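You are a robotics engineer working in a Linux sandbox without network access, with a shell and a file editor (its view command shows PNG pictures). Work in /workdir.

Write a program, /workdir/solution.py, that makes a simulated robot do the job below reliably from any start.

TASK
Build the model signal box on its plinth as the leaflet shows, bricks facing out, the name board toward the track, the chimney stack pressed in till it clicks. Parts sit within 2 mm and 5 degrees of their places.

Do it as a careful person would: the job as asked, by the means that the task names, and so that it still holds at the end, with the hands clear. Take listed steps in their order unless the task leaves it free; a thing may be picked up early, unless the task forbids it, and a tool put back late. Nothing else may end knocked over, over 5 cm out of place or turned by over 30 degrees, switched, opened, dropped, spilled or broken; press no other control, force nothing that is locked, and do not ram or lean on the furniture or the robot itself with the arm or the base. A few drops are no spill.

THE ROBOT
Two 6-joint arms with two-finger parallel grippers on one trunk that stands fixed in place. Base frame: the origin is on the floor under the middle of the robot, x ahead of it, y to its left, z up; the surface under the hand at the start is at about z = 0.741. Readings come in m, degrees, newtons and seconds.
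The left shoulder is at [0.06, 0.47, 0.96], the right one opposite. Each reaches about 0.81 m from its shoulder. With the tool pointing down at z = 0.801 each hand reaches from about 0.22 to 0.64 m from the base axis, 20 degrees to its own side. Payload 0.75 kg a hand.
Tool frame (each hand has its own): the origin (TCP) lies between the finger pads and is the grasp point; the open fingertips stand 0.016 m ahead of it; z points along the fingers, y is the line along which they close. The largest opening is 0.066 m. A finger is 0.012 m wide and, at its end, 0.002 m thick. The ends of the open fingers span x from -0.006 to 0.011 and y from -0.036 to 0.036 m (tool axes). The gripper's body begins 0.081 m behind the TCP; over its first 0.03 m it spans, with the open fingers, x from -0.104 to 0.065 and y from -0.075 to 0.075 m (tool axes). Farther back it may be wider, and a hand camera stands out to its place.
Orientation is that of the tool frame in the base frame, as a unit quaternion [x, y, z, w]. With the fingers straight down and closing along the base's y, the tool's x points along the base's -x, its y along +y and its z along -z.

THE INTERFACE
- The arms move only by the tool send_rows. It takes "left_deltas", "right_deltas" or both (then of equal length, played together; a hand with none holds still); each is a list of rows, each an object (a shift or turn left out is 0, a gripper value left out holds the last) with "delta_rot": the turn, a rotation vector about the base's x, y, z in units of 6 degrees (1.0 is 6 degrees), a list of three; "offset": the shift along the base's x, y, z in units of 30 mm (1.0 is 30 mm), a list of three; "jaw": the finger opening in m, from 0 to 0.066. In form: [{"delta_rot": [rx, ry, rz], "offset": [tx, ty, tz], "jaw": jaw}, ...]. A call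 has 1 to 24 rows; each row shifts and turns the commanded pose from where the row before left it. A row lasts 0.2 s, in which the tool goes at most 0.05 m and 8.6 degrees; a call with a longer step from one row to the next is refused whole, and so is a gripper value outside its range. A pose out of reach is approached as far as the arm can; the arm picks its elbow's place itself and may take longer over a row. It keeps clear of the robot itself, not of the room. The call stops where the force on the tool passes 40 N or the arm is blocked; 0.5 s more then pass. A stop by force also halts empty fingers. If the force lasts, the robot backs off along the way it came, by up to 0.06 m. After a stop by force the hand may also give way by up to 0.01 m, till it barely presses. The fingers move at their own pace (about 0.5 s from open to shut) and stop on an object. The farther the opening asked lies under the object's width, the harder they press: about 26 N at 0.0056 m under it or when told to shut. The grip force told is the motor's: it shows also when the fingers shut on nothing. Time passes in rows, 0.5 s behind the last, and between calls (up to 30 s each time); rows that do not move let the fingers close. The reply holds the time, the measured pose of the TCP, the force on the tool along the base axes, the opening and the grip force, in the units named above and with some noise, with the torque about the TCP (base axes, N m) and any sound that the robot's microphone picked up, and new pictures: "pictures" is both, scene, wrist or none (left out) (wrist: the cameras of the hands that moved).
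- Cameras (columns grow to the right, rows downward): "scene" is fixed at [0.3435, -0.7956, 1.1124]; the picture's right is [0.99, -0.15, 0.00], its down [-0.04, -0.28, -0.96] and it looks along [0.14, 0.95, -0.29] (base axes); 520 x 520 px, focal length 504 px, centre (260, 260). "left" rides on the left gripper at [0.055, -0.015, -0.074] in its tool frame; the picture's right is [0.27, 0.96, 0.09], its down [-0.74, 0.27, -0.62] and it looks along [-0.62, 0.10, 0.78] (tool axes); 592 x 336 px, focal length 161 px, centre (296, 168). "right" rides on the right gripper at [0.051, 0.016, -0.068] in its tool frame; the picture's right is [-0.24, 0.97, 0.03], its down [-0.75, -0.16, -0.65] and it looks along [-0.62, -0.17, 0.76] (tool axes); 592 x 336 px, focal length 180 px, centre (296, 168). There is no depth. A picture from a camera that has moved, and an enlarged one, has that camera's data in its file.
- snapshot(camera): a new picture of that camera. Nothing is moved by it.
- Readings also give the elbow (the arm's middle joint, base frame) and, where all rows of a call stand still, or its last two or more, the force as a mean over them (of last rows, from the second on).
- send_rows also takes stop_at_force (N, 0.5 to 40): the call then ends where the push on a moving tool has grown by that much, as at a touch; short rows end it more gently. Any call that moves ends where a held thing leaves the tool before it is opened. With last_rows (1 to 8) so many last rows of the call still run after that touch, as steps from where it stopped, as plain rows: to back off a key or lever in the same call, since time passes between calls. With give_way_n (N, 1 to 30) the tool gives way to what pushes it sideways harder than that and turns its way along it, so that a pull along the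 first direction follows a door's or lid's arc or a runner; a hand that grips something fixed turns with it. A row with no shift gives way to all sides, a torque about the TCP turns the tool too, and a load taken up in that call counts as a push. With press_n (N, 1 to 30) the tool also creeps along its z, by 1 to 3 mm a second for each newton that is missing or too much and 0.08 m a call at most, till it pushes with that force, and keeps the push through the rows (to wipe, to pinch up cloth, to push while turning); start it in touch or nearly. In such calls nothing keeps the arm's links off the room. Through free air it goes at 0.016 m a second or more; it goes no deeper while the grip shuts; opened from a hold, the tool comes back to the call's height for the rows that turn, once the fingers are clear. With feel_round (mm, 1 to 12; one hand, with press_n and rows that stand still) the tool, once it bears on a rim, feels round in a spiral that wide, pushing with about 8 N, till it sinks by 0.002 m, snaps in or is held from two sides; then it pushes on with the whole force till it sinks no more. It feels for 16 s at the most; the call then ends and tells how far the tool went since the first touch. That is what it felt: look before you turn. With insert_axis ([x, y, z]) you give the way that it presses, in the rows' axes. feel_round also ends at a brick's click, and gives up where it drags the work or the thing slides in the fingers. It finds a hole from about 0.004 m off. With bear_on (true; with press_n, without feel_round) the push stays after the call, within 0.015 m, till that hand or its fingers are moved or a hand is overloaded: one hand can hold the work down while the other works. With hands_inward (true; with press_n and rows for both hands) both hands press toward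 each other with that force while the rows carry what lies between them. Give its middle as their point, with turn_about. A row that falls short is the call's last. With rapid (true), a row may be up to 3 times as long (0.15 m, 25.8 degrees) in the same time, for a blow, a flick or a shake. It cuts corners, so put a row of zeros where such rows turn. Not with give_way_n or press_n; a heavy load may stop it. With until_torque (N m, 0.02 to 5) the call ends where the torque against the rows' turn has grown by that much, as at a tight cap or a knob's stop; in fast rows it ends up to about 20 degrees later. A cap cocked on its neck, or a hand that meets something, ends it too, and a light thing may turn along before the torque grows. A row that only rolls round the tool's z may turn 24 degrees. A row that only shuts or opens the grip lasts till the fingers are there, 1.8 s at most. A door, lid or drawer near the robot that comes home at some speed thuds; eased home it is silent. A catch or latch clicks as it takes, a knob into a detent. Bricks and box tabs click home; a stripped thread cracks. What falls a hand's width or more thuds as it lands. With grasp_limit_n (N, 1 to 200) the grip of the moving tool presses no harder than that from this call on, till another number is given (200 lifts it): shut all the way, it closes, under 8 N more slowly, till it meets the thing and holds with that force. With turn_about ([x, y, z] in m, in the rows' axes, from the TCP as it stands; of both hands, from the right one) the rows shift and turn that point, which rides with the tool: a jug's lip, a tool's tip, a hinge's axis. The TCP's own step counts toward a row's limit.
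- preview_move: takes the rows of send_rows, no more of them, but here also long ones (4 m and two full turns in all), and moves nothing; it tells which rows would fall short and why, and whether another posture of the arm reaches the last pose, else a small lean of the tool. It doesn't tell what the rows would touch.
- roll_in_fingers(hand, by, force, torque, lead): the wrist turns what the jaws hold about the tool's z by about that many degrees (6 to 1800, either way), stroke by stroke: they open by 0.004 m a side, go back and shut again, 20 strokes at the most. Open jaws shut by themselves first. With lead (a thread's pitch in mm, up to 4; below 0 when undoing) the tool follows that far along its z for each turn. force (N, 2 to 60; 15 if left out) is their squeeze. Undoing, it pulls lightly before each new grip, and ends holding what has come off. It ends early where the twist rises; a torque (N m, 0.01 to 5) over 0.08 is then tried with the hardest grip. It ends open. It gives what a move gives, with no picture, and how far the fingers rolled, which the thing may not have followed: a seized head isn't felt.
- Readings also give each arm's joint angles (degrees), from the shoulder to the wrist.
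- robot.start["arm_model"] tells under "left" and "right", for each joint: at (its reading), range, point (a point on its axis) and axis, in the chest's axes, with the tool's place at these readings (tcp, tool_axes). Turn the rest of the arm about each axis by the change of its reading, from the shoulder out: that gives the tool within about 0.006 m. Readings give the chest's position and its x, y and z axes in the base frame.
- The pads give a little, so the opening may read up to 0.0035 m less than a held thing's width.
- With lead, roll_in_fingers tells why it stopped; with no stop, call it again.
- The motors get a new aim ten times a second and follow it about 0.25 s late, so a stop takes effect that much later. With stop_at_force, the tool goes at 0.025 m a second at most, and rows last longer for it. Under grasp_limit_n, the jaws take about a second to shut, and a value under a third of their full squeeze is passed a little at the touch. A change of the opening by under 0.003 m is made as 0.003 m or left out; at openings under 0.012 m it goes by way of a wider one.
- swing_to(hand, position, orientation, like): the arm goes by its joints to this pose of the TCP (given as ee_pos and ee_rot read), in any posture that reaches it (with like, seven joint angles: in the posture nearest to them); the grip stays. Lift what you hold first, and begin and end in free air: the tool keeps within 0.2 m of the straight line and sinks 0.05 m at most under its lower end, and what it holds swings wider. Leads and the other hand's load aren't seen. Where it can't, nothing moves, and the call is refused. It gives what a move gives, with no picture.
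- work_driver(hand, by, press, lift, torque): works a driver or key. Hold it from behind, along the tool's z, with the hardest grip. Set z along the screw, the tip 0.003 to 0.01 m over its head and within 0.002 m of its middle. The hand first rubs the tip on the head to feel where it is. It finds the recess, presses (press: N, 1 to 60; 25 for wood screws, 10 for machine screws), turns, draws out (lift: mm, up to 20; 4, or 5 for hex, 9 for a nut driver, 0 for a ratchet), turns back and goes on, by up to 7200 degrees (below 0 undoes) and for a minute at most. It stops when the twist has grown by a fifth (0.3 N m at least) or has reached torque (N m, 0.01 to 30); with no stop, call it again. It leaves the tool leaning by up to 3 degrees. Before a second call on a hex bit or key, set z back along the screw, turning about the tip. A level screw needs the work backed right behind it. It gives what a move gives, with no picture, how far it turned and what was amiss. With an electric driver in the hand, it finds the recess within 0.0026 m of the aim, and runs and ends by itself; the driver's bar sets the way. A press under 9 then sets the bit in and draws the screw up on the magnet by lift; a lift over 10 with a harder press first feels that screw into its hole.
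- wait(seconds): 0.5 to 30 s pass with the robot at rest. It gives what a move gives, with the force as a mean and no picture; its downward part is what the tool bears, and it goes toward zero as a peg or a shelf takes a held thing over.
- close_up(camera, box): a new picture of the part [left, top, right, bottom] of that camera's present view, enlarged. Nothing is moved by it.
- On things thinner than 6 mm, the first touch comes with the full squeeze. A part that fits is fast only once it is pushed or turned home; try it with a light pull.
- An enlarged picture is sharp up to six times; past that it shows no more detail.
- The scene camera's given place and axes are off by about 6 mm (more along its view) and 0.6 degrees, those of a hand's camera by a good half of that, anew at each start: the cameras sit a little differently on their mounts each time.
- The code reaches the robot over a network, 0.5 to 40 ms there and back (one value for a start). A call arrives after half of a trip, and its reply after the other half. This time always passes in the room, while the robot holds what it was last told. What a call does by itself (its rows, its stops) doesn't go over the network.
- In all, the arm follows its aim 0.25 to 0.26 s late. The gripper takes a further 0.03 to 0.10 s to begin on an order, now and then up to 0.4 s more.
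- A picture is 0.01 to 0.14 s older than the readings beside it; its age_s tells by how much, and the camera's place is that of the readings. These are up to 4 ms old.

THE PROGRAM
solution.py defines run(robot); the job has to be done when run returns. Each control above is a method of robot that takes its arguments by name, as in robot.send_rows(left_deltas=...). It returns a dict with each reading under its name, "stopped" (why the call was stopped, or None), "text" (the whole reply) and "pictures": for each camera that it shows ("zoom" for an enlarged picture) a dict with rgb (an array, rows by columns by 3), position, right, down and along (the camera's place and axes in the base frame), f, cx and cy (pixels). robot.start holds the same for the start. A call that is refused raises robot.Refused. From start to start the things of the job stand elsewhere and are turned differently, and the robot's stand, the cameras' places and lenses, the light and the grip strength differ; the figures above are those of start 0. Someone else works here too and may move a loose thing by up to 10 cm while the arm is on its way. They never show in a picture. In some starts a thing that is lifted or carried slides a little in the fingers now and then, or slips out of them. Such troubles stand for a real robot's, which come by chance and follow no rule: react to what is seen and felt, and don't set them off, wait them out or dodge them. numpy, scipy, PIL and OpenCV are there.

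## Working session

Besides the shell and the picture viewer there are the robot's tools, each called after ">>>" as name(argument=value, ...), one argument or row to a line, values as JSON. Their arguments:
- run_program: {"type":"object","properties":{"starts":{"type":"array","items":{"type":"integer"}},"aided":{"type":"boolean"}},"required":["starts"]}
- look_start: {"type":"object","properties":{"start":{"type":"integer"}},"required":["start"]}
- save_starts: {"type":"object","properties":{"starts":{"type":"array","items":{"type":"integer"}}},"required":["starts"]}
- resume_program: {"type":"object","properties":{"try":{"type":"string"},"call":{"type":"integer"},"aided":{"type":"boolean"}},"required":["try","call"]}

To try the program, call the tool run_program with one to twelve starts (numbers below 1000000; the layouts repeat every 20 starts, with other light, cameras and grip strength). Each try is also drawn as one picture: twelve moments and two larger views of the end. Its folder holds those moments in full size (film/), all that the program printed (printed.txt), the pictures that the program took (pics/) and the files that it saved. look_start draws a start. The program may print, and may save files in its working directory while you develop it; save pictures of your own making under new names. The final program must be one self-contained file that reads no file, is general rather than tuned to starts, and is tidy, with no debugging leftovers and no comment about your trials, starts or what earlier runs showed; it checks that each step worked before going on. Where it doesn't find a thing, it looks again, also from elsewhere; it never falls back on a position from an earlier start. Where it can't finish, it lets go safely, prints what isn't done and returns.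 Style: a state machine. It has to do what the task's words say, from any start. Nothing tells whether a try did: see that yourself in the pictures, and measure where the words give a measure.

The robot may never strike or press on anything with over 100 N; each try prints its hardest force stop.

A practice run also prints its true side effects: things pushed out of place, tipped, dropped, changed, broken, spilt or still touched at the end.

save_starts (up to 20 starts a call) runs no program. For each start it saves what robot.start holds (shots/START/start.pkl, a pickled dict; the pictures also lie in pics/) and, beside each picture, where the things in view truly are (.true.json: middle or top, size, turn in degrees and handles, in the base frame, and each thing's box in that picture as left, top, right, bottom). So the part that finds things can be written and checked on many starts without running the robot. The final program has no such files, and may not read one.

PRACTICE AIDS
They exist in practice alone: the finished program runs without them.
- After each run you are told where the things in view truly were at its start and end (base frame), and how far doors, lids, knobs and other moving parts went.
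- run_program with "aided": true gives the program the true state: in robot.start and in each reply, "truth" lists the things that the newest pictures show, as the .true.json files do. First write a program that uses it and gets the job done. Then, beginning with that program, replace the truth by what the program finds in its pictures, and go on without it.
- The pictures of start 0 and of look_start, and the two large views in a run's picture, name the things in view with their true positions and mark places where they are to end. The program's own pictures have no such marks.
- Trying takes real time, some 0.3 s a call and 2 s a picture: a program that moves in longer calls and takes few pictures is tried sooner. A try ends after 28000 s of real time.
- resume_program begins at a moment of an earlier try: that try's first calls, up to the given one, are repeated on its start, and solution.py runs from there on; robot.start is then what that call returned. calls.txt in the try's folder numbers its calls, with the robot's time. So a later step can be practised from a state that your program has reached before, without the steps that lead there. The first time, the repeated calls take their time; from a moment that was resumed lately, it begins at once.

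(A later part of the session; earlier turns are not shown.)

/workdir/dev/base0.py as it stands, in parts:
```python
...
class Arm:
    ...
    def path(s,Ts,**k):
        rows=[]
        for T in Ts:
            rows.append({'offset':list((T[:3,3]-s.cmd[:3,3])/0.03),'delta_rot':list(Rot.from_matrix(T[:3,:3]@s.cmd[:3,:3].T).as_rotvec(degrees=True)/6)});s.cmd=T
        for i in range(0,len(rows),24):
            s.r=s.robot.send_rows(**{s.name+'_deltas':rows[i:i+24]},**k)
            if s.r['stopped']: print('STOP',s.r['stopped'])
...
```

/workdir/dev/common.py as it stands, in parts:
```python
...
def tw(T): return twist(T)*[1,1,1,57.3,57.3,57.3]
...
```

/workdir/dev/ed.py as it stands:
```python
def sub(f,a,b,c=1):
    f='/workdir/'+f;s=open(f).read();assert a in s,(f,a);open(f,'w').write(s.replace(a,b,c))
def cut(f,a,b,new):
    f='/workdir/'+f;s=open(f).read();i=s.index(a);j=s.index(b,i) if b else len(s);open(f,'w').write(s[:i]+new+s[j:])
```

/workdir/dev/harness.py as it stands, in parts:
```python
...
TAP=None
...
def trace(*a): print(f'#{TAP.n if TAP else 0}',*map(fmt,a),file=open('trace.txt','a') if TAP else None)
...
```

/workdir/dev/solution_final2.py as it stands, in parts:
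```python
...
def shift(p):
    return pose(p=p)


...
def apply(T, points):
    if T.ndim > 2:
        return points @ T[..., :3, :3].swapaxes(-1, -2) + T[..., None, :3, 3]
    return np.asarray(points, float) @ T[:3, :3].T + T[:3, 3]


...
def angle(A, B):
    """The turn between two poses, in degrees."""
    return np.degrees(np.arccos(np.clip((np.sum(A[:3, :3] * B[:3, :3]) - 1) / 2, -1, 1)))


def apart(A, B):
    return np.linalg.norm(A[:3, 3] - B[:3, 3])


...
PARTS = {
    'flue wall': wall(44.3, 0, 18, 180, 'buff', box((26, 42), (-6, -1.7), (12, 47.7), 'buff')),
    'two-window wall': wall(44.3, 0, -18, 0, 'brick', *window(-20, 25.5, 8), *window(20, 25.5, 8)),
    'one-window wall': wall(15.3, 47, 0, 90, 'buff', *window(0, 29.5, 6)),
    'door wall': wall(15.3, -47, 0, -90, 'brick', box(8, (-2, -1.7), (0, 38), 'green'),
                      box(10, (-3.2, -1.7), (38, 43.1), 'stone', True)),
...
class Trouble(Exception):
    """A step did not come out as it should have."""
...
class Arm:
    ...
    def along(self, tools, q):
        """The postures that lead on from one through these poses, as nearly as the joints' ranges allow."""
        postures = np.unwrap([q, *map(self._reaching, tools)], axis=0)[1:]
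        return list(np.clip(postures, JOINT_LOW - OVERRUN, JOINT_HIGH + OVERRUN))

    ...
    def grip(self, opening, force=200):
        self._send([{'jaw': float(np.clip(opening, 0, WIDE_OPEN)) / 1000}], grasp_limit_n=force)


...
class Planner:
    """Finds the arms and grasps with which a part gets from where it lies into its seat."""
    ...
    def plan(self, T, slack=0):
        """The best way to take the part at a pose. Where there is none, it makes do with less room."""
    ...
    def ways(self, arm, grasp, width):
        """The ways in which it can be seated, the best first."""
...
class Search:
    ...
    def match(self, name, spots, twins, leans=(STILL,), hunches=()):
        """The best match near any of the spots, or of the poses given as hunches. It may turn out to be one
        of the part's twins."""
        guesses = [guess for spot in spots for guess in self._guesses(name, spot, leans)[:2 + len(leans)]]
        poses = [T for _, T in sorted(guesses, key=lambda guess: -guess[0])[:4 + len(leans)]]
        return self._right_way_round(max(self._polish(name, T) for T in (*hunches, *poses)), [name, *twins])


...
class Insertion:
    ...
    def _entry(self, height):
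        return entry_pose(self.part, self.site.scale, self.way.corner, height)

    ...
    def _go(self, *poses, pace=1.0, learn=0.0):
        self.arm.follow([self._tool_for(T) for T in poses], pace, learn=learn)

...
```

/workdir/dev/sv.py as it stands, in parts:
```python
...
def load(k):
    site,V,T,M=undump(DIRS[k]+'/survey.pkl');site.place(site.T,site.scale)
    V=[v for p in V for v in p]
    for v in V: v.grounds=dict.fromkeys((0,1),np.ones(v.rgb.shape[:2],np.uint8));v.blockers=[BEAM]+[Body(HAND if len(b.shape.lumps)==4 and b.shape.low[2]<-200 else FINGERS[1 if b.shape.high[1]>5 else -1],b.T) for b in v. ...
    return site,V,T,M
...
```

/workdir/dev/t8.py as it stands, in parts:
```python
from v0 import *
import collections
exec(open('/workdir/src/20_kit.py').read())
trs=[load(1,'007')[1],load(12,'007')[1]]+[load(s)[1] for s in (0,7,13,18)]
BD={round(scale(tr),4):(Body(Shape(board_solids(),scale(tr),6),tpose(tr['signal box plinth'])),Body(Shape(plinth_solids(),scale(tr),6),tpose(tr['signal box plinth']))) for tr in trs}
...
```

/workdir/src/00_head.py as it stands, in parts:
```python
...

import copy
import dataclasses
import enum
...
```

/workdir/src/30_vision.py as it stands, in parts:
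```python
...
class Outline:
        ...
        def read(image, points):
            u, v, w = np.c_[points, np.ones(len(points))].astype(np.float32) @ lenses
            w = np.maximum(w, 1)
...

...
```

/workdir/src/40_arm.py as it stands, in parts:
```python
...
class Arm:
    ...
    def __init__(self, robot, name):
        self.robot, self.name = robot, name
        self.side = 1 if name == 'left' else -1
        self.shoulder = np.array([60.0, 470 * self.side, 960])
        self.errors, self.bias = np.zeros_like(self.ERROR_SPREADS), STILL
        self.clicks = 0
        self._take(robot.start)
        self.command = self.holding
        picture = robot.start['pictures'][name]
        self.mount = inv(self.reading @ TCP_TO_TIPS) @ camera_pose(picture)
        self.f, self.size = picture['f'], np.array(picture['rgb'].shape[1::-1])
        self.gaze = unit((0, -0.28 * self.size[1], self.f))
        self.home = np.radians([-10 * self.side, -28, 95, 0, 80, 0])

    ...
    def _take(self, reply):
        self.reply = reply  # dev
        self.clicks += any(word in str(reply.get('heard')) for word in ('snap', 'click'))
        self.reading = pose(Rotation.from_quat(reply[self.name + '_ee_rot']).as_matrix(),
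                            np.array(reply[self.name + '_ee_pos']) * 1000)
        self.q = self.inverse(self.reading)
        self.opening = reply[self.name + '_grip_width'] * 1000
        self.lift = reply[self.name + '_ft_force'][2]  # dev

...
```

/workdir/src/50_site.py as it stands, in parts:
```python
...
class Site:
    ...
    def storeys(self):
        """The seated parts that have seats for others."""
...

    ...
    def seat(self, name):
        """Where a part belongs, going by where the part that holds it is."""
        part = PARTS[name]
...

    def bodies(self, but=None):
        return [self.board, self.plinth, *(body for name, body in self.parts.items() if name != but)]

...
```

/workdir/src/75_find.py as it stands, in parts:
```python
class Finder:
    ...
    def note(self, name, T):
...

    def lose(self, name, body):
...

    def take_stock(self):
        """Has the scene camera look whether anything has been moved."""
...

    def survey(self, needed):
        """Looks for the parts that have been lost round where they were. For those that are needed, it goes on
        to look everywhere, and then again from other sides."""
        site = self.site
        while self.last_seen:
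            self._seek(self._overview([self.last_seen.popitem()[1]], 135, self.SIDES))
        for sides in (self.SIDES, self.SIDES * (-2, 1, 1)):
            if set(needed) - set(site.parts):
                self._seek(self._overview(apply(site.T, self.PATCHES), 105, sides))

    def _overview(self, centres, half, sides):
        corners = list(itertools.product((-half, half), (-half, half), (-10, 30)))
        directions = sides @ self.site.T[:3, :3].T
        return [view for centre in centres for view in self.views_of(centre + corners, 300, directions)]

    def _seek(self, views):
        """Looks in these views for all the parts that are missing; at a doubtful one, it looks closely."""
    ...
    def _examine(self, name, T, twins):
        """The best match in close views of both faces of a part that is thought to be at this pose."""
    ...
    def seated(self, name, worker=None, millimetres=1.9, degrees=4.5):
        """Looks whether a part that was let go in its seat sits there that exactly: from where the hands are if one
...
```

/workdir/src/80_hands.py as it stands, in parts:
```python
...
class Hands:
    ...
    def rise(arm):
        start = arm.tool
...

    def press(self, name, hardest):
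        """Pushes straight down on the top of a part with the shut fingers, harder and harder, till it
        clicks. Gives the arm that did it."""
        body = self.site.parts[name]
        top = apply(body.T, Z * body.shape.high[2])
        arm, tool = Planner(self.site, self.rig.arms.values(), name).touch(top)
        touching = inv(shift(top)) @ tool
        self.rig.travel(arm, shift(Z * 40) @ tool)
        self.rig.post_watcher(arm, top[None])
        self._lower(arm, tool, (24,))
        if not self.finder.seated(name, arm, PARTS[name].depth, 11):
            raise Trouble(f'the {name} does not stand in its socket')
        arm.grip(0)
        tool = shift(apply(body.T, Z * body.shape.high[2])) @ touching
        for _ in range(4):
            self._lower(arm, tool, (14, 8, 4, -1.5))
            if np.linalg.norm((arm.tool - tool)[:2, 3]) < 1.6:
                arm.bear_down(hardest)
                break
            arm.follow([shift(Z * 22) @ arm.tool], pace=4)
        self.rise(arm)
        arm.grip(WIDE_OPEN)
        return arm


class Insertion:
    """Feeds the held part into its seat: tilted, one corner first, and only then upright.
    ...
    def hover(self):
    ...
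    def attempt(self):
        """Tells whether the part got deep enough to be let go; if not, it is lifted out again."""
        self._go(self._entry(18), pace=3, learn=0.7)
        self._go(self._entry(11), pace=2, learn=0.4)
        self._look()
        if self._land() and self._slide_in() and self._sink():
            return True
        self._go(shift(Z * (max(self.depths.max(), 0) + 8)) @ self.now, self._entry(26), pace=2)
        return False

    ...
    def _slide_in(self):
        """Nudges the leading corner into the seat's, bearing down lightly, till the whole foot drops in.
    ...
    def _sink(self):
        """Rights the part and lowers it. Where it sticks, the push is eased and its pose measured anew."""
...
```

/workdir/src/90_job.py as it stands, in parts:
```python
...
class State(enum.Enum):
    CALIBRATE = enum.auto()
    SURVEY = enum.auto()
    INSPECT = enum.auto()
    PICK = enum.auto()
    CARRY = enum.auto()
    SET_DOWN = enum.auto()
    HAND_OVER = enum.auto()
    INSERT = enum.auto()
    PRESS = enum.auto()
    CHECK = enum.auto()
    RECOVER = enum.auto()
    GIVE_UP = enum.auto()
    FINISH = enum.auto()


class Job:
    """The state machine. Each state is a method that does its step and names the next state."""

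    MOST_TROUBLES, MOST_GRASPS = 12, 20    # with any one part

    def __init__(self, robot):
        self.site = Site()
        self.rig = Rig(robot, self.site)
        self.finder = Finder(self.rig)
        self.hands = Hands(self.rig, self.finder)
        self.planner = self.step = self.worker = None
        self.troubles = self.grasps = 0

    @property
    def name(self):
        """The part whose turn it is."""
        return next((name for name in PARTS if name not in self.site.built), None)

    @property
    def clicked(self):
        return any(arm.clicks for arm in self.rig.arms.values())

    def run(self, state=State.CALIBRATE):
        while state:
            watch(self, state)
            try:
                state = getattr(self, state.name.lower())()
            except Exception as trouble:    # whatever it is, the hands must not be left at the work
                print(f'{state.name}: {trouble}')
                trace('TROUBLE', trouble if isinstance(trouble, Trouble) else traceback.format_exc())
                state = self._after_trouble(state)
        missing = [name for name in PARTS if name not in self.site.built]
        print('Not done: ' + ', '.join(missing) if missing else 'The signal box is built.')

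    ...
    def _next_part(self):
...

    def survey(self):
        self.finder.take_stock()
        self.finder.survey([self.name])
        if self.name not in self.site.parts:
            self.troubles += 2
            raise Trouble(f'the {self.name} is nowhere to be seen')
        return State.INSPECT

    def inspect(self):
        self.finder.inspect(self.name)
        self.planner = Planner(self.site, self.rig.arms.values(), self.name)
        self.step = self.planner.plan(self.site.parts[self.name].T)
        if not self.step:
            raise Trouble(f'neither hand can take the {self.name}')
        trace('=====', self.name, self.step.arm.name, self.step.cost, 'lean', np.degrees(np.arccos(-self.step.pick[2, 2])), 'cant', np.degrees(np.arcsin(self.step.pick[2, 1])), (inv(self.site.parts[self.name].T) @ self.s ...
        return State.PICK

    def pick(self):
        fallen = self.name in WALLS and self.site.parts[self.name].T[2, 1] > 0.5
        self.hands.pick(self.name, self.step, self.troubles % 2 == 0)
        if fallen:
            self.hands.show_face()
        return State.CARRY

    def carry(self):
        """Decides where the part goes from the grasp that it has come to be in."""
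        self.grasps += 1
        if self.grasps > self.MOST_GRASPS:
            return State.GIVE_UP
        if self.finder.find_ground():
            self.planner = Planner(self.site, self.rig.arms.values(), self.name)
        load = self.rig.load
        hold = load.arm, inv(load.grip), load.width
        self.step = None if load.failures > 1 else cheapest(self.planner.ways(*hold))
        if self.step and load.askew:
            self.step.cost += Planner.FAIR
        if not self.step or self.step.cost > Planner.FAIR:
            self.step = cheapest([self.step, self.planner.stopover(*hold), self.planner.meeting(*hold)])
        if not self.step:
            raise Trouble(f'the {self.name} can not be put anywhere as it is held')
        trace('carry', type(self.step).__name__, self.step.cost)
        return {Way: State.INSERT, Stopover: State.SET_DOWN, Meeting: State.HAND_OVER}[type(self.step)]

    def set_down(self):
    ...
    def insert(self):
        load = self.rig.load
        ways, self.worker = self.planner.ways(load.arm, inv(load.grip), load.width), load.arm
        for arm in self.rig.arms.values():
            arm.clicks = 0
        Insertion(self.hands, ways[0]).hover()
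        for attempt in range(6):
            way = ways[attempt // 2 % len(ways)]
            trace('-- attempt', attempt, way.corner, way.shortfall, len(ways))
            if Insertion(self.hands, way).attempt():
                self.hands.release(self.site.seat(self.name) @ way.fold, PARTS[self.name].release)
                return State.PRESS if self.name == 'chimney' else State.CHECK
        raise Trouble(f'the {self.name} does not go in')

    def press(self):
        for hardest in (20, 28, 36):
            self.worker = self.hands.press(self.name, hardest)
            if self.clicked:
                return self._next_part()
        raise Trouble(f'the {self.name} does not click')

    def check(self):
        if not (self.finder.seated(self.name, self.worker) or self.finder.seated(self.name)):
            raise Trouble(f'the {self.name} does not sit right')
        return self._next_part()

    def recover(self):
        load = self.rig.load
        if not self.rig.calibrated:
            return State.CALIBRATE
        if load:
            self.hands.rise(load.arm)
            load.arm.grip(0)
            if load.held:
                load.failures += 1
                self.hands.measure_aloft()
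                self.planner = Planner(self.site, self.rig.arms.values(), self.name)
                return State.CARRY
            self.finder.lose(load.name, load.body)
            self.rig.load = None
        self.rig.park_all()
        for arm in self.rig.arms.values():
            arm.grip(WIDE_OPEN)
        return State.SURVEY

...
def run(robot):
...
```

```bash
cd /workdir && cat src/72_search.py; cat dev/conf.py; cat build.sh; cat dev/e6.py 2>/dev/null | head -70
```

```text
# ---------------------------------------------------------------------------------------------
# Finding the parts
# ---------------------------------------------------------------------------------------------

@dataclasses.dataclass
class Match:
    """A pose in which the pictures may show a part, and how well they do."""

    quality: float
    name: str
    T: np.ndarray
    views: list

    def __lt__(self, other):
        return self.quality < other.quality


def jitters(centre, size):
    """Many small motions round a point, of up to some times `size` millimetres; the first is none."""
    draws = np.random.default_rng(0).normal(size=(700, 6)) * np.linspace(0, size, 700)[:, None]
    motions = np.tile(STILL, (len(draws), 1, 1))
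    motions[:, :3, :3], motions[:, :3, 3] = Rotation.from_rotvec(draws[:, 3:] * 0.07).as_matrix(), draws[:, :3]
    return shift(centre) @ motions @ shift(-centre)


class Search:
    """Looks for loose parts in what some views show besides the bodies that are known."""

    CELL, LEVELS = 3, (2.0, 8.0, 18.0, 36.0)
    LEANS = [turn(axis, degrees) for axis in (X, Y) for degrees in (-55, -28, 28, 55)]

    def __init__(self, site, views, known):
        self.site, self.views, self.known = site, views, known
        grounds = [site.board, *site.building]
        for view in views:
            view.mask([body for body in known if body not in grounds], grounds)

    def _on_ground(self, points):
        """The points of the table, the board, the plinth or its floor that lie under these."""
        site, heights = self.site, self.site.T[2, 3] + self.site.board.shape.low[2]
        decks = [(site.parts[name], site.shapes[name].high[2]) for name in site.storeys[:1]]
        for body, top in ((site.board, 0), (site.plinth, GROUND * site.scale), *decks):
            heights = np.where(body.spans(points), body.T[2, 3] + top, heights)
        return points * (1, 1, 0) + np.multiply.outer(heights, Z)

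    def _stances(self, name, yaws, leans=(STILL,)):
        """The poses in which a part touches the ground with its middle over the origin."""
        shape = self.site.shapes[name]
        for (k, rest), lean, yaw in itertools.product(enumerate(resting_turns(name)), leans, yaws):
            if k or yaw < 360 / PARTS[name].folds:
                T = turn(Z, yaw) @ lean @ rest @ shift(-shape.middle)
                yield shift(-Z * apply(T, shape.corners)[:, 2].min()) @ T

    def _likeness(self, shape, points):
        """How much each point has the shape's colours from all sides, from 0 to 1."""
        materials = np.flatnonzero(np.bincount(shape.materials) > 0.08 * len(shape.materials))
        total, weight = 0, 0.6
        for view in self.views:
            small, share = view.reduced(2), 0.3 if view.camera == 'scene' else 1
            evidence = np.max([small.evidence(2 * k + side) for k in materials for side in (0, 1)], 0)
            values = sample(np.dstack([np.clip(evidence + 0.6, 0, 1) * small.free, small.free]), small.project(points))
            total, weight = total + share * values[..., 0], weight + share * values[..., 1]
        return (total / weight) ** 2

    def spots(self, name, count):
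        """The places where something of about the part's colours and outline stands."""
        def cells(xs, ys):
            return np.stack(np.meshgrid(np.arange(*xs, self.CELL), np.arange(*ys, self.CELL), self.LEVELS), -1)

        shape = self.site.shapes[name]
        area = cells((-450, 450), (-210, 280))
        points = self._on_ground(apply(self.site.T, area)) + area * Z
        likeness, rating = self._likeness(shape, points), -1
        half = (shape.radius // self.CELL + 3) * self.CELL
        near = cells((-half, half + 1), (-half, half + 1))
        for T in self._stances(name, range(0, 360, 10 if shape.radius > 45 else 20)):
            inside = Body(shape, T).distance(near.reshape(-1, 3)).reshape(near.shape[:3]) < 1.5
            hull = ConvexHull(apply(T, shape.corners)).equations
            around = np.abs((near @ hull[:, :3].T + hull[:, 3]).max(-1) - 7) < 3
            kernel = inside / inside.sum() - around / around.sum()
            layers = [cv2.filter2D(likeness[..., k], -1, kernel[..., k]) for k in range(len(self.LEVELS))]
            rating = np.maximum(rating, sum(layers))
        places, spots = points[:, :, 1], []
        for _ in range(count):
            spots.append(places[np.unravel_index(rating.argmax(), rating.shape)])
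            rating[np.linalg.norm(places - spots[-1], axis=-1) < 10 + shape.radius / 3] = -1
        return spots

    def _views_of(self, point):
        """The views that show a point best; of the scene camera, only one."""
        def plainness(view):
            pixel = view.project(point)
            return view.sees(point[None], view.blockers)[0] - np.abs(pixel / view.size - 0.5).max()

        ranked = sorted((view for view in self.views if view.frames(point)), key=plainness, reverse=True)
        best = [view for view in ranked if view.camera != 'scene'][:4]
        best += [view for view in ranked if view.camera == 'scene'][:1]
        for view in set(self.views) - set(best):
            view.forget()
        return best

    def _guesses(self, name, spot, leans):
        """Scores and poses of a part that rests on the ground near a spot, the best first."""
        shape, views, found = self.site.shapes[name], self._views_of(spot), []
        step = 1.5 + shape.radius / 25
        motions = grid(shift(spot), 7 + shape.radius / 10, step, (-10, 0, 10))
        motions[:, 2, 3] += self._on_ground(apply(motions, spot[None])[:, 0])[:, 2]
        central = motions[len(motions) // 2]
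        for stance in self._stances(name, range(0, 360, 30), leans):
            T = shift((*spot[:2], 0)) @ stance
            scores = sweep(views, [Body(shape, central @ T)], motions @ inv(central), step, self.known)
            found.append((scores.max(), motions[scores.argmax()] @ T))
        return sorted(found, key=lambda guess: -guess[0])

    def _polish(self, name, T):
        """The best match near a pose, in which the part may also lean."""
        body = Body(self.site.shapes[name], T)
        views = self._views_of(body.middle)
        for size in (3, 3, 2, 1.3, 0.8):
            body = body.moved(scan(views, [body], [STILL], jitters(body.middle, size), 1 + size / 2, self.known)[0][1])
        freedoms = [Freedom([body], shift(body.middle), (1, 1, 1, 4, 4, 4)), *unsteady(views)]
        fit = Fit(views, [body], self.known, freedoms, (4, 3, 2, 2))
        body, views = body.moved(fit.motion), [view.moved(fit.motion_of(view)) for view in views]
        score = sweep(views, [body], STILL[None], 1.2, self.known, (1, 1))[0]
        return Match(score + fit.share * min(len(views) / 2, 1), name, body.T, views)

    def _right_way_round(self, match, names):
        """Tells by the colours which way round the part lies, and which of the parts with that outline it is."""
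        def colours(option):
            body = Body(self.site.shapes[option[0]], option[1])
            return sweep(match.views, [body], STILL[None], 0.8, self.known, (1, 0))[0] + 0.02 * body.T[2, 2]

        middle = self.site.shapes[match.name].middle * Z
        poses = [match.T, *(match.T @ about(middle, turn(axis, 180)) for axis in (X, Y, Z))]
        name, T = max(itertools.product(names, poses), key=colours)
        return match if T is match.T and name == match.name else self._polish(name, T)

    def match(self, name, spots, twins, leans=(STILL,), hunches=()):
        """The best match near any of the spots, or of the poses given as hunches. It may turn out to be one
        of the part's twins."""
        guesses = [guess for spot in spots for guess in self._guesses(name, spot, leans)[:2 + len(leans)]]
        poses = [T for _, T in sorted(guesses, key=lambda guess: -guess[0])[:4 + len(leans)]]
        return self._right_way_round(max(self._polish(name, T) for T in (*hunches, *poses)), [name, *twins])
RESUME=('026_start77/k0446','job.hands.show_face();job.run(State.CARRY)',('INSERT','two-window wall'))
#!/bin/sh
cd /workdir; cat src/*.py dev/common.py dev/harness.py dev/$1.py > solution.py; python -m py_compile solution.py

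class Enough(BaseException): pass
CONF=__import__('runpy').run_path('/workdir/dev/conf.py');STOP=None
def watch(job,state):
    global JOB
    JOB=job;trace('STATE',state.name,job.name,'t',round(time.time()-T0),'cpu',round(time.process_time()-C0),'MB',__import__('resource').getrusage(0).ru_maxrss>>10)
    if state.name in('INSPECT','CARRY','RECOVER','PRESS'): keep(state.name,job,TAP.truth)
    if (state.name,job.name)==STOP or os.path.exists('/workdir/dev/STOP'): raise Enough
    if 'meddle' in globals(): meddle(job,state)
def run(robot):
    global TAP,T0,C0,STOP
    T0,C0=time.time(),time.process_time();TAP=Tap(robot)
    try:
        if robot.start['clock']>5:
            f,state,STOP=CONF['RESUME'];f=__import__('glob').glob('/workdir/runs/'+f+'*')[0]
            job,TAP.truth=undump(f);TAP.n=int(os.path.basename(f)[1:5]);job.planner=Planner(job.site,job.rig.arms.values(),job.name)
            if state and '(' in state: exec(state,globals(),{'job':job})
            else: job.run(State[state or f.split('/')[-1][6:-4]])
        else: Job(TAP).run()
    except Enough: pass
    except Exception: trace('CRASH',traceback.format_exc());raise
```

```bash
cd /workdir && cat > dev/t53.py <<'E'
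import glob,re
for f in sorted(glob.glob('/workdir/runs/0[123]*/trace.txt')):
    if int(f.split('/')[3][:3])<18: continue
    st=None;prev=''
    for l in open(f):
        m=re.match(r'#(\d+) STATE (\w+) (.*?) t ',l)
        if m: st=m.groups()
        if 'TROUBLE' in l and ('left the' in l or 'slipped' in l): print(f.split('/')[3],st,l[:60].strip(),'|',prev[:50].strip())
        if 'REPLY' not in l: prev=l
E
python dev/t53.py; grep -h "left the\|slipped" runs/03[24]*/printed.txt; cat dev/e7.py
```

```text
018_start1 ('938', 'PICK', 'roof') #951 TROUBLE the right arm stopped: stopped in row 1 (right | #949 closed 52.10 52.87 23.50
018_start11 ('910', 'INSERT', 'roof') #911 TROUBLE the right arm stopped: stopped in row 1 (right | #910 STATE INSERT roof t 1562 cpu 159
022_start27 ('550', 'INSERT', 'floor') #551 TROUBLE the right arm stopped: stopped in row 22 (right | #550 STATE INSERT floor t 1882 cpu 266
024_start49 ('997', 'PICK', 'cabin') #1011 TROUBLE the right arm stopped: stopped in row 7 (right | #1009 closed 42.10 43.17
026_start51 ('555', 'PICK', 'two-window wall') #570 TROUBLE the left arm stopped: stopped in row 7 (left ha | #568 closed 45.60 46.51
029_start34 ('1375', 'PICK', 'roof') #1389 TROUBLE the right arm stopped: stopped in row 7 (right | #1388 closed 53.80 54.46
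030_start38 ('493', 'PICK', 'door wall') #510 TROUBLE the door wall has slipped out of the fingers | #506 closed 3.90 3.14
030_start38 ('1058', 'INSERT', 'desk') #1086 TROUBLE the right arm stopped: stopped in row 5 (right | #1085    go [12.04 7.89 -5.17 0.37] togo [3.10 2.0
030_start38 ('1356', 'INSERT', 'cabin') #1357 TROUBLE the left arm stopped: stopped in row 7 (left h | #1356 STATE INSERT cabin t 2957 cpu 542 MB 762

DROPS=None
def meddle(job,state):
    global DROPS
    if DROPS is None:
        r=np.random.default_rng(int(abs(TAP.start['left_ee_pos'][0]*1e4+TAP.start['right_ee_pos'][1]*1e7)));N=list(PARTS)
        DROPS=[*r.choice(N[:4],2,replace=False),*r.choice(N[4:],4,replace=False)];trace('DROPS',*DROPS)
    if state is State.CARRY and job.name in DROPS:
        DROPS.remove(job.name)
        def carry():
            del job.carry;a=job.rig.load.arm;a.grip(min(a.opening+14,66));a.grip(0);raise Blocked('TEST DROP')
        job.carry=carry

class Enough(BaseException): pass
CONF=__import__('runpy').run_path('/workdir/dev/conf.py');STOP=None
def watch(job,state):
    global JOB
    JOB=job;trace('STATE',state.name,job.name,'t',round(time.time()-T0),'cpu',round(time.process_time()-C0),'MB',__import__('resource').getrusage(0).ru_maxrss>>10)
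    if state.name in('INSPECT','CARRY','RECOVER','PRESS'): keep(state.name,job,TAP.truth)
    if (state.name,job.name)==STOP or os.path.exists('/workdir/dev/STOP'): raise Enough
    if 'meddle' in globals(): meddle(job,state)
def run(robot):
    global TAP,T0,C0,STOP
    T0,C0=time.time(),time.process_time();TAP=Tap(robot)
    try:
        if robot.start['clock']>5:
            f,state,STOP=CONF['RESUME'];f=__import__('glob').glob('/workdir/runs/'+f+'*')[0]
            job,TAP.truth=undump(f);TAP.n=int(os.path.basename(f)[1:5]);job.planner=Planner(job.site,job.rig.arms.values(),job.name);job.run(State[state or f.split('/')[-1][6:-4]])
        else: Job(TAP).run()
    except Enough: pass
    except Exception: trace('CRASH',traceback.format_exc());raise
```

```bash
cd /workdir && cp -r src /tmp/src_before36 && cat > /tmp/e.py <<'E'
import sys; sys.path.insert(0,'/workdir/dev')
from ed import *
sub('src/40_arm.py',"""        self.clicks += any(word in str(reply.get('heard')) for word in ('snap', 'click'))
""","""        heard = str(reply.get('heard'))
        self.clicks += ('snap' in heard or 'click' in heard) - ('pop' in heard)
""")
sub('src/40_arm.py',"        self.clicks = 0\n","        self.clicks = 0    # how many more parts it has heard snap in than pop out\n")
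sub('src/72_search.py',"the plinth or its floor that","the plinth or the highest storey that")
sub('src/72_search.py',"site.storeys[:1]","site.storeys[-1:]")
sub('src/50_site.py',"""    def bodies(self, but=None):
""","""    def in_seat(self, name):
        \"\"\"Whether a part stands in its seat, though maybe not all the way down.\"\"\"
        T = self.parts[name].T
        return any(apart(T, seat) < 5 and angle(T, seat) < 11 for seat in self.seat(name) @ PARTS[name].like_turns)

    def bodies(self, but=None):
""")
cut('src/75_find.py',"    def survey(self, needed):","    def _overview(",'''    def find(self, name):
        """Looks for the parts that have been lost round where they were; for this one, then in its seat, and at
        last everywhere."""
        while self.last_seen:
            self._seek(self._overview([self.last_seen.popitem()[1]], 135, self.SIDES))
        if name not in self.site.parts and (match := self._examine(name, self.site.seat(name), [])).quality > self.FAIR:
            self.note(name, match.T)
        self.survey([name])

    def survey(self, needed):
        """Looks everywhere, and then again from other sides, as long as one of these parts is missing."""
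        for sides in (self.SIDES, self.SIDES * (-2, 1, 1)):
            if set(needed) - set(self.site.parts):
                self._seek(self._overview(apply(self.site.T, self.PATCHES), 105, sides))

''')
E
python /tmp/e.py; cat dev/ed.py; sed -n '/def find/,/def _seek/p' src/75_find.py
```

```text
def sub(f,a,b,c=1):
    f='/workdir/'+f;s=open(f).read();assert a in s,(f,a);open(f,'w').write(s.replace(a,b,c))
def cut(f,a,b,new):
    f='/workdir/'+f;s=open(f).read();i=s.index(a);j=s.index(b,i) if b else len(s);open(f,'w').write(s[:i]+new+s[j:])
    def find(self, name):
        """Looks for the parts that have been lost round where they were; for this one, then in its seat, and at
        last everywhere."""
        while self.last_seen:
            self._seek(self._overview([self.last_seen.popitem()[1]], 135, self.SIDES))
        if name not in self.site.parts and (match := self._examine(name, self.site.seat(name), [])).quality > self.FAIR:
            self.note(name, match.T)
        self.survey([name])

    def survey(self, needed):
        """Looks everywhere, and then again from other sides, as long as one of these parts is missing."""
        for sides in (self.SIDES, self.SIDES * (-2, 1, 1)):
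            if set(needed) - set(self.site.parts):
                self._seek(self._overview(apply(self.site.T, self.PATCHES), 105, sides))

    def _overview(self, centres, half, sides):
        corners = list(itertools.product((-half, half), (-half, half), (-10, 30)))
        directions = sides @ self.site.T[:3, :3].T
        return [view for centre in centres for view in self.views_of(centre + corners, 300, directions)]

    def _seek(self, views):
    def find_ground(self):
        """Follows the board, with all that lies on it, and the building; both slide easily. Tells whether they have."""
        site = self.site
        board, before = site.board, site.plinth.T
        loose = [body for name, body in site.parts.items() if name not in site.built]
        motion = self._slide(self.cameras.close_on('scene', board.surroundings(20)), [board], site.building + loose)
        for body in (*(body for body in loose if board.spans(body.middle)), board):
            body.T = motion @ body.T
        self._follow_building(self.cameras.close_on('scene', site.plinth.surroundings(60)), loose)
        return max(apart(board.T, motion @ board.T) + 5 * angle(motion, STILL), apart(before, site.plinth.T)) > 4

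    def views_at_seat(self, worker, points):
        """Views of these points, which lie at the building, from all the cameras that are in place."""
        wider = np.r_[points, self.site.ground_floor]
        return [self.cameras.close_on(worker.name, points),
                *(self.cameras.close_on(name, wider) for name in self.rig.onlookers)]

    def _correct(self, view, motion):
        view.move(motion)
        if arm := self.rig.arms.get(view.camera):
            arm.bias = motion @ arm.bias

    def track(self, views, others):
        """Follows the plinth, and the storeys within their play. Corrects the views and the arms by the building."""
        site, anchor = self.site, self.site.seat('floor')
        for view in sorted(views, key=lambda view: view.camera != 'scene'):
            if view.camera == 'scene':
                self._follow_building(view, others)
            elif (share := Fit([view], site.building, others, unsteady([view]), (8, 5, 3, 2)).share) < 0.85:
                anew = self.cameras.register([view], site.building, (4, 0.7), others)
                if anew.share > max(share + 0.04, 0.6) and anew.tally()[0] > 50:
                    trace('   anew', view.camera, share, anew.share, apply(anew.motion, anchor[:3, 3]) - anchor[:3, 3])
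                    self._correct(view, inv(anew.motion))
        plays = [Freedom(site.stack(name), site.parts[name].T, (0.5, 0.5, 0.1, 0.1, 0.1, 0.5)) for name in site.storeys]
        freedoms = [Freedom(site.building, anchor, self.SLIDING), *plays, *unsteady(views)]
        fit = Fit(views, site.building, others, freedoms, (8, 5, 3, 2))
        trace('slid', fit.share, fit.x[0, [0, 1, 5]] * [1, 1, 57], *(x for v in views for x in (fit.share_of(v), apply(fit.motion_of(v), anchor[:3, 3]) - anchor[:3, 3])), 'plays', *(tw(inv(site.seat(n)) @ site.parts[n].T)[:3] for n in site.storeys))
        if fit.share < 0.55:
            show('lost', views, site.building)
            raise Trouble('the plinth is not to be seen clearly')
        for body in site.building:
            body.T = fit.motion_of(body) @ body.T
        for view in views:
            if fit.share_of(view) > 0.55:
                self._correct(view, fit.motion_of(view))

    def seated(self, name, worker=None, millimetres=1.9, degrees=4.5):
        """Looks whether a part that was let go in its seat sits there that exactly: from where the hands are if one
        has just worked there, else from new places."""
        site, body = self.site, self.site.parts[name]
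        points = np.r_[body.surroundings(12), site.ground_floor[4:]]
        if worker:
            views = self.views_at_seat(worker, points)
        else:
            views = self.views_of(points, 230, np.array([(-0.7, -1, 0.8), (0.9, -0.5, 0.8)]) @ site.T[:3, :3].T)
        self.track(views, [body])
        others, seat = site.bodies(but=name), site.seat(name)
        body.T = min(seat @ PARTS[name].like_turns, key=lambda T: angle(T, body.T))
        lifts, reach = np.arange(0, PARTS[name].depth + 2, 0.7), 10 if name in WALLS else 1
        starts, motions = grid(seat, 0, 1, lifts=lifts[::6]), grid(seat, reach, 1, lifts=lifts[:6])
        found = scan(views, [body], starts, motions, 1, others)
        fit = best_fit([STILL, found[0][1]], views, [body], others, [Freedom([body], body.T, (1, 1, 5, 3, 3, 2))])
        off = np.linalg.norm(apply(fit.motion, body.middle) - body.middle)
        body.T = fit.motion @ body.T
        score = sweep(views, [body], STILL[None], 1, others)[0]
        trace('SEATED', name, fit.share, score, fit.x[0] * [1, 1, 1, 57, 57, 57], off, 'scan', found[0][0], tw(inv(seat) @ found[0][1] @ seat)[:3])
        show('seated', views, [body, *others[1:]])
        return fit.share + score > self.FAINT and off < millimetres and angle(fit.motion, STILL) < degrees
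```

```bash
cd /workdir && cat > /tmp/e.py <<'E'
import sys; sys.path.insert(0,'/workdir/dev')
from ed import *
cut('src/75_find.py',"    def find(self, name):","    def survey(",'''    def find(self, name):
        """Looks for the parts that have been lost round where they were; for this one, then everywhere, and at
        last in its seat. Tells whether it is known where it is."""
        site = self.site
        while self.last_seen:
            self._seek(self._overview([self.last_seen.popitem()[1]], 135, self.SIDES))
        self.survey([name])
        if name not in site.parts and (match := self._examine(name, site.seat(name), [])).quality > self.FAIR:
            self.note(name, match.T)
        return name in site.parts

''')
s=open('/workdir/src/75_find.py').read()
s+='''
    def review(self, name):
        """Looks again at the storey that is to carry this part, if that is the last one put on. One that has been
        shifted counts as loose again."""
        site, storey = self.site, PARTS[name].parent
        if site.built[-1:] == [storey] and not self.seated(storey):
            print(f'No longer in place: {site.built.pop()}')
            if name in site.parts:
                self.lose(name, site.parts[name])
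'''
open('/workdir/src/75_find.py','w').write(s)
sub('src/80_hands.py','''    def press(self, name, hardest):
        """Pushes straight down on the top of a part with the shut fingers, harder and harder, till it
        clicks. Gives the arm that did it."""''','''    def press(self, name, hardest, wary):
        """Pushes straight down on the top of a part with the shut fingers, harder and harder, till it clicks.
        If wary, it gives up at the least doubt that the part stands there. Gives the arm that did it."""''')
sub('src/80_hands.py',"PARTS[name].depth, 11):","PARTS[name].depth, 11) and wary:")
sub('src/80_hands.py','''        """Tells whether the part got deep enough to be let go; if not, it is lifted out again."""
''','''        """Tells whether the part clicked, or got deep enough to be let go; if not, it is lifted out again."""
        clicks = self.arm.clicks
''')
sub('src/80_hands.py',"self._slide_in() and self._sink():","self._slide_in() and self._sink() or self.arm.clicks > clicks:")
J='src/90_job.py'
sub(J,"    PRESS = enum.auto()\n","    RELEASE = enum.auto()\n    PRESS = enum.auto()\n")
sub(J,'''    MOST_TROUBLES, MOST_GRASPS = 12, 20    # with any one part
''','''    MOST_TROUBLES, MOST_GRASPS = 12, 20    # with any one part
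    PUSHES = (24, 30, 36)                  # newtons, for one try after the other
''')
sub(J,'''        self.troubles = self.grasps = 0

    @property
    def name''','''        self.troubles = self.grasps = 0
        self.finishes = 0    # how often the part has been pressed or checked since it was last held

    @property
    def name''')
cut(J,"    @property\n    def clicked","    def run(self",'''    @property
    def fast(self):
        """Whether that part has clicked home; to lift it then would take the roof along."""
        return self.name == 'chimney' and sum(arm.clicks for arm in self.rig.arms.values()) > 0

''')
sub(J,"        self.troubles = self.grasps = 0\n        return State.SURVEY","        self.troubles = self.grasps = self.finishes = 0\n        return State.SURVEY")
cut(J,"    def survey(self):","        self.planner = Planner(",'''    def survey(self):
        self.finder.take_stock()
        if self.troubles:
            self.finder.review(self.name)
        if self.fast:
            self.finder.note(self.name, self.site.seat(self.name))
            return self._next_part()
        if not self.finder.find(self.name):
            self.troubles += 2
            raise Trouble(f'the {self.name} is nowhere to be seen')
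        return State.INSPECT

    def inspect(self):
        self.finder.inspect(self.name)
        if self.site.in_seat(self.name):
            if self.name == 'chimney' and self.finishes < len(self.PUSHES):
                return State.PRESS
            if not self.finishes and self.finder.seated(self.name):
                return self._next_part()
''')
sub(J,"        self.grasps += 1\n","        self.grasps, self.finishes = self.grasps + 1, 0\n")
cut(J,"        for arm in self.rig.arms.values():\n            arm.clicks = 0","    def recover",'''        Insertion(self.hands, ways[0]).hover()
        for attempt in range(6):
            self.step = ways[attempt // 2 % len(ways)]
            trace('-- attempt', attempt, self.step.corner, self.step.shortfall, len(ways))
            if Insertion(self.hands, self.step).attempt():
                return State.RELEASE
        raise Trouble(f'the {self.name} does not go in')

    def release(self):
        self.hands.release(self.site.seat(self.name) @ self.step.fold, PARTS[self.name].release)
        return State.PRESS if self.name == 'chimney' and not self.fast else State.CHECK

    def press(self):
        self.finishes += 1
        self.worker = self.hands.press(self.name, self.PUSHES[self.finishes - 1], self.finishes == 1)
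        if not self.fast:
            raise Trouble(f'the {self.name} does not click')
        return State.CHECK

    def check(self):
        """Looks whether the part sits right; after a click, whether the part that it is in still does."""
        self.finishes += 1
        name = PARTS[self.name].parent if self.fast else self.name
        if not (self.finder.seated(name, self.worker) or self.finder.seated(name)):
            raise Trouble(f'the {name} does not sit right')
        return self._next_part()

''')
sub(J,'''        if load:
            self.hands.rise(load.arm)''','''        if load and self.fast:
            return State.RELEASE
        if load:
            self.hands.rise(load.arm)''')
E
python /tmp/e.py; grep -h "press " runs/03[0135]*/trace.txt | awk '$NF>0{print $3}' | sort -n | uniq -c; grep -c "does not click" runs/03*/printed.txt | grep -v ":0"; sed -n '/^class Job/,/def pick/p' src/90_job.py
```

```text
     11 4
      9 8
      5 12
      6 16
      5 20
runs/032_start68/printed.txt:1
class Job:
    """The state machine. Each state is a method that does its step and names the next state."""

    MOST_TROUBLES, MOST_GRASPS = 12, 20    # with any one part
    PUSHES = (24, 30, 36)                  # newtons, for one try after the other

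    def __init__(self, robot):
        self.site = Site()
        self.rig = Rig(robot, self.site)
        self.finder = Finder(self.rig)
        self.hands = Hands(self.rig, self.finder)
        self.planner = self.step = self.worker = None
        self.troubles = self.grasps = 0
        self.finishes = 0    # how often the part has been pressed or checked since it was last held

    @property
    def name(self):
        """The part whose turn it is."""
        return next((name for name in PARTS if name not in self.site.built), None)

    @property
    def fast(self):
        """Whether that part has clicked home; to lift it then would take the roof along."""
        return self.name == 'chimney' and sum(arm.clicks for arm in self.rig.arms.values()) > 0

    def run(self, state=State.CALIBRATE):
        while state:
            watch(self, state)
            try:
                state = getattr(self, state.name.lower())()
            except Exception as trouble:    # whatever it is, the hands must not be left at the work
                print(f'{state.name}: {trouble}')
                trace('TROUBLE', trouble if isinstance(trouble, Trouble) else traceback.format_exc())
                state = self._after_trouble(state)
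        missing = [name for name in PARTS if name not in self.site.built]
        print('Not done: ' + ', '.join(missing) if missing else 'The signal box is built.')

    def _after_trouble(self, state):
        self.troubles += 1
        if state in (State.GIVE_UP, State.FINISH):
            return State.FINISH if state is State.GIVE_UP else None
        return State.RECOVER if self.troubles < self.MOST_TROUBLES else State.GIVE_UP

    def _next_part(self):
        print(f'In place: {self.name}')
        self.site.built.append(self.name)
        self.troubles = self.grasps = self.finishes = 0
        return State.SURVEY if self.name else State.FINISH

    # The states

    def calibrate(self):
        self.rig.calibrate()
        self.finder.survey(PARTS)
        return State.SURVEY

    def survey(self):
        self.finder.take_stock()
        if self.troubles:
            self.finder.review(self.name)
        if self.fast:
            self.finder.note(self.name, self.site.seat(self.name))
            return self._next_part()
        if not self.finder.find(self.name):
            self.troubles += 2
            raise Trouble(f'the {self.name} is nowhere to be seen')
        return State.INSPECT

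    def inspect(self):
        self.finder.inspect(self.name)
        if self.site.in_seat(self.name):
            if self.name == 'chimney' and self.finishes < len(self.PUSHES):
                return State.PRESS
            if not self.finishes and self.finder.seated(self.name):
                return self._next_part()
        self.planner = Planner(self.site, self.rig.arms.values(), self.name)
        self.step = self.planner.plan(self.site.parts[self.name].T)
        if not self.step:
            raise Trouble(f'neither hand can take the {self.name}')
        trace('=====', self.name, self.step.arm.name, self.step.cost, 'lean', np.degrees(np.arccos(-self.step.pick[2, 2])), 'cant', np.degrees(np.arcsin(self.step.pick[2, 1])), (inv(self.site.parts[self.name].T) @ self.step.pick)[:3, 3])
        return State.PICK

    def pick(self):
```

```bash
cd /workdir && cat > /tmp/e.py <<'E'
import sys; sys.path.insert(0,'/workdir/dev')
from ed import *
J='src/90_job.py'
sub(J,"        self.troubles = self.grasps = 0\n","        self.troubles, self.grasps = collections.Counter(), collections.Counter()\n")
sub(J,"        self.troubles = self.grasps = self.finishes = 0\n","")
sub(J,"        self.troubles += 1\n","        self.troubles[self.name] += 1\n")
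sub(J,"if self.troubles < self.MOST","if self.troubles[self.name] < self.MOST")
sub(J,"        if self.troubles:\n","        if self.troubles[self.name]:\n")
sub(J,"self.troubles += 2","self.troubles[self.name] += 2")
sub(J,"self.troubles % 2","self.troubles[self.name] % 2")
sub(J,"""        self.grasps, self.finishes = self.grasps + 1, 0
        if self.grasps > self""","""        self.finishes = 0
        self.grasps[self.name] += 1
        if self.grasps[self.name] > self""")
sub('src/00_head.py',"import copy\n","import collections\nimport copy\n")
E
python /tmp/e.py; cat src/00_head.py; cat > /tmp/m.py <<'E'

PLAN=None
def meddle(job,state):
    global PLAN
    if PLAN is None:
        r=np.random.default_rng(int(abs(TAP.start['left_ee_pos'][0]*1e4+TAP.start['right_ee_pos'][1]*1e7)));N=list(PARTS)
        big=['floor','cabin','roof','chimney']
        PLAN=dict(drop=[*r.choice(big,2,replace=False),*r.choice([n for n in N if n not in big],1)],seen=[],roof=r.choice([4,8,25],2)*r.choice([-1,1],2),h=r.uniform(-3,11));trace('PLAN',str(PLAN))
    if state is State.INSPECT and job.name not in PLAN['seen']:
        PLAN['seen'].append(job.name)
        try:
            m=job.finder._examine(job.name,job.site.seat(job.name),[]);trace('EMPTY',job.name,m.quality,tw(inv(job.site.seat(job.name))@m.T))
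        except Trouble as e: trace('EMPTY',job.name,e)
    if state is State.INSERT and job.name in PLAN['drop']:
        PLAN['drop'].remove(job.name);old=Insertion._land
        def land(self):
            Insertion._land=old
            if PLAN['h']<2: old(self)
            else: self._go(self._entry(PLAN['h']))
            a=self.arm;a.grip(min(a.opening+14,66));self.hands.rise(a);a.grip(0);raise Trouble('TEST DROP')
        Insertion._land=land
    if state is State.CHECK and job.fast and PLAN['roof'] is not None:
        d,PLAN['roof']=PLAN['roof'],None;T=job.site.parts['chimney'].T
        try:
            p=Planner(job.site,job.rig.arms.values(),'chimney').plan(T);job.hands.pick('chimney',p,False);job.hands.set_down(shift((*d,7))@T);job.worker=p.arm;job.finder.note('chimney',T)
        except Trouble as e: trace('MEDDLE failed',e)
E
cat /tmp/m.py dev/e6.py > dev/e8.py; ./build.sh e8
```

```text
"""Builds the model signal box on its plinth.

Both arms are first calibrated against the plinth with their own cameras. Then a state machine
takes the parts in the leaflet's order: it finds one, plans a grasp, picks it up, measures how it
lies in the fingers, feeds it into its seat and checks in pictures that it sits there.

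Lengths are in millimetres. A pose is a 4 x 4 matrix, in the base frame unless said otherwise.
"""

import collections
import copy
import dataclasses
import enum
import functools
import itertools

import cv2
import numpy as np
from numpy.linalg import inv
from scipy.spatial import ConvexHull
from scipy.spatial.distance import cdist
from scipy.spatial.transform import Rotation
```

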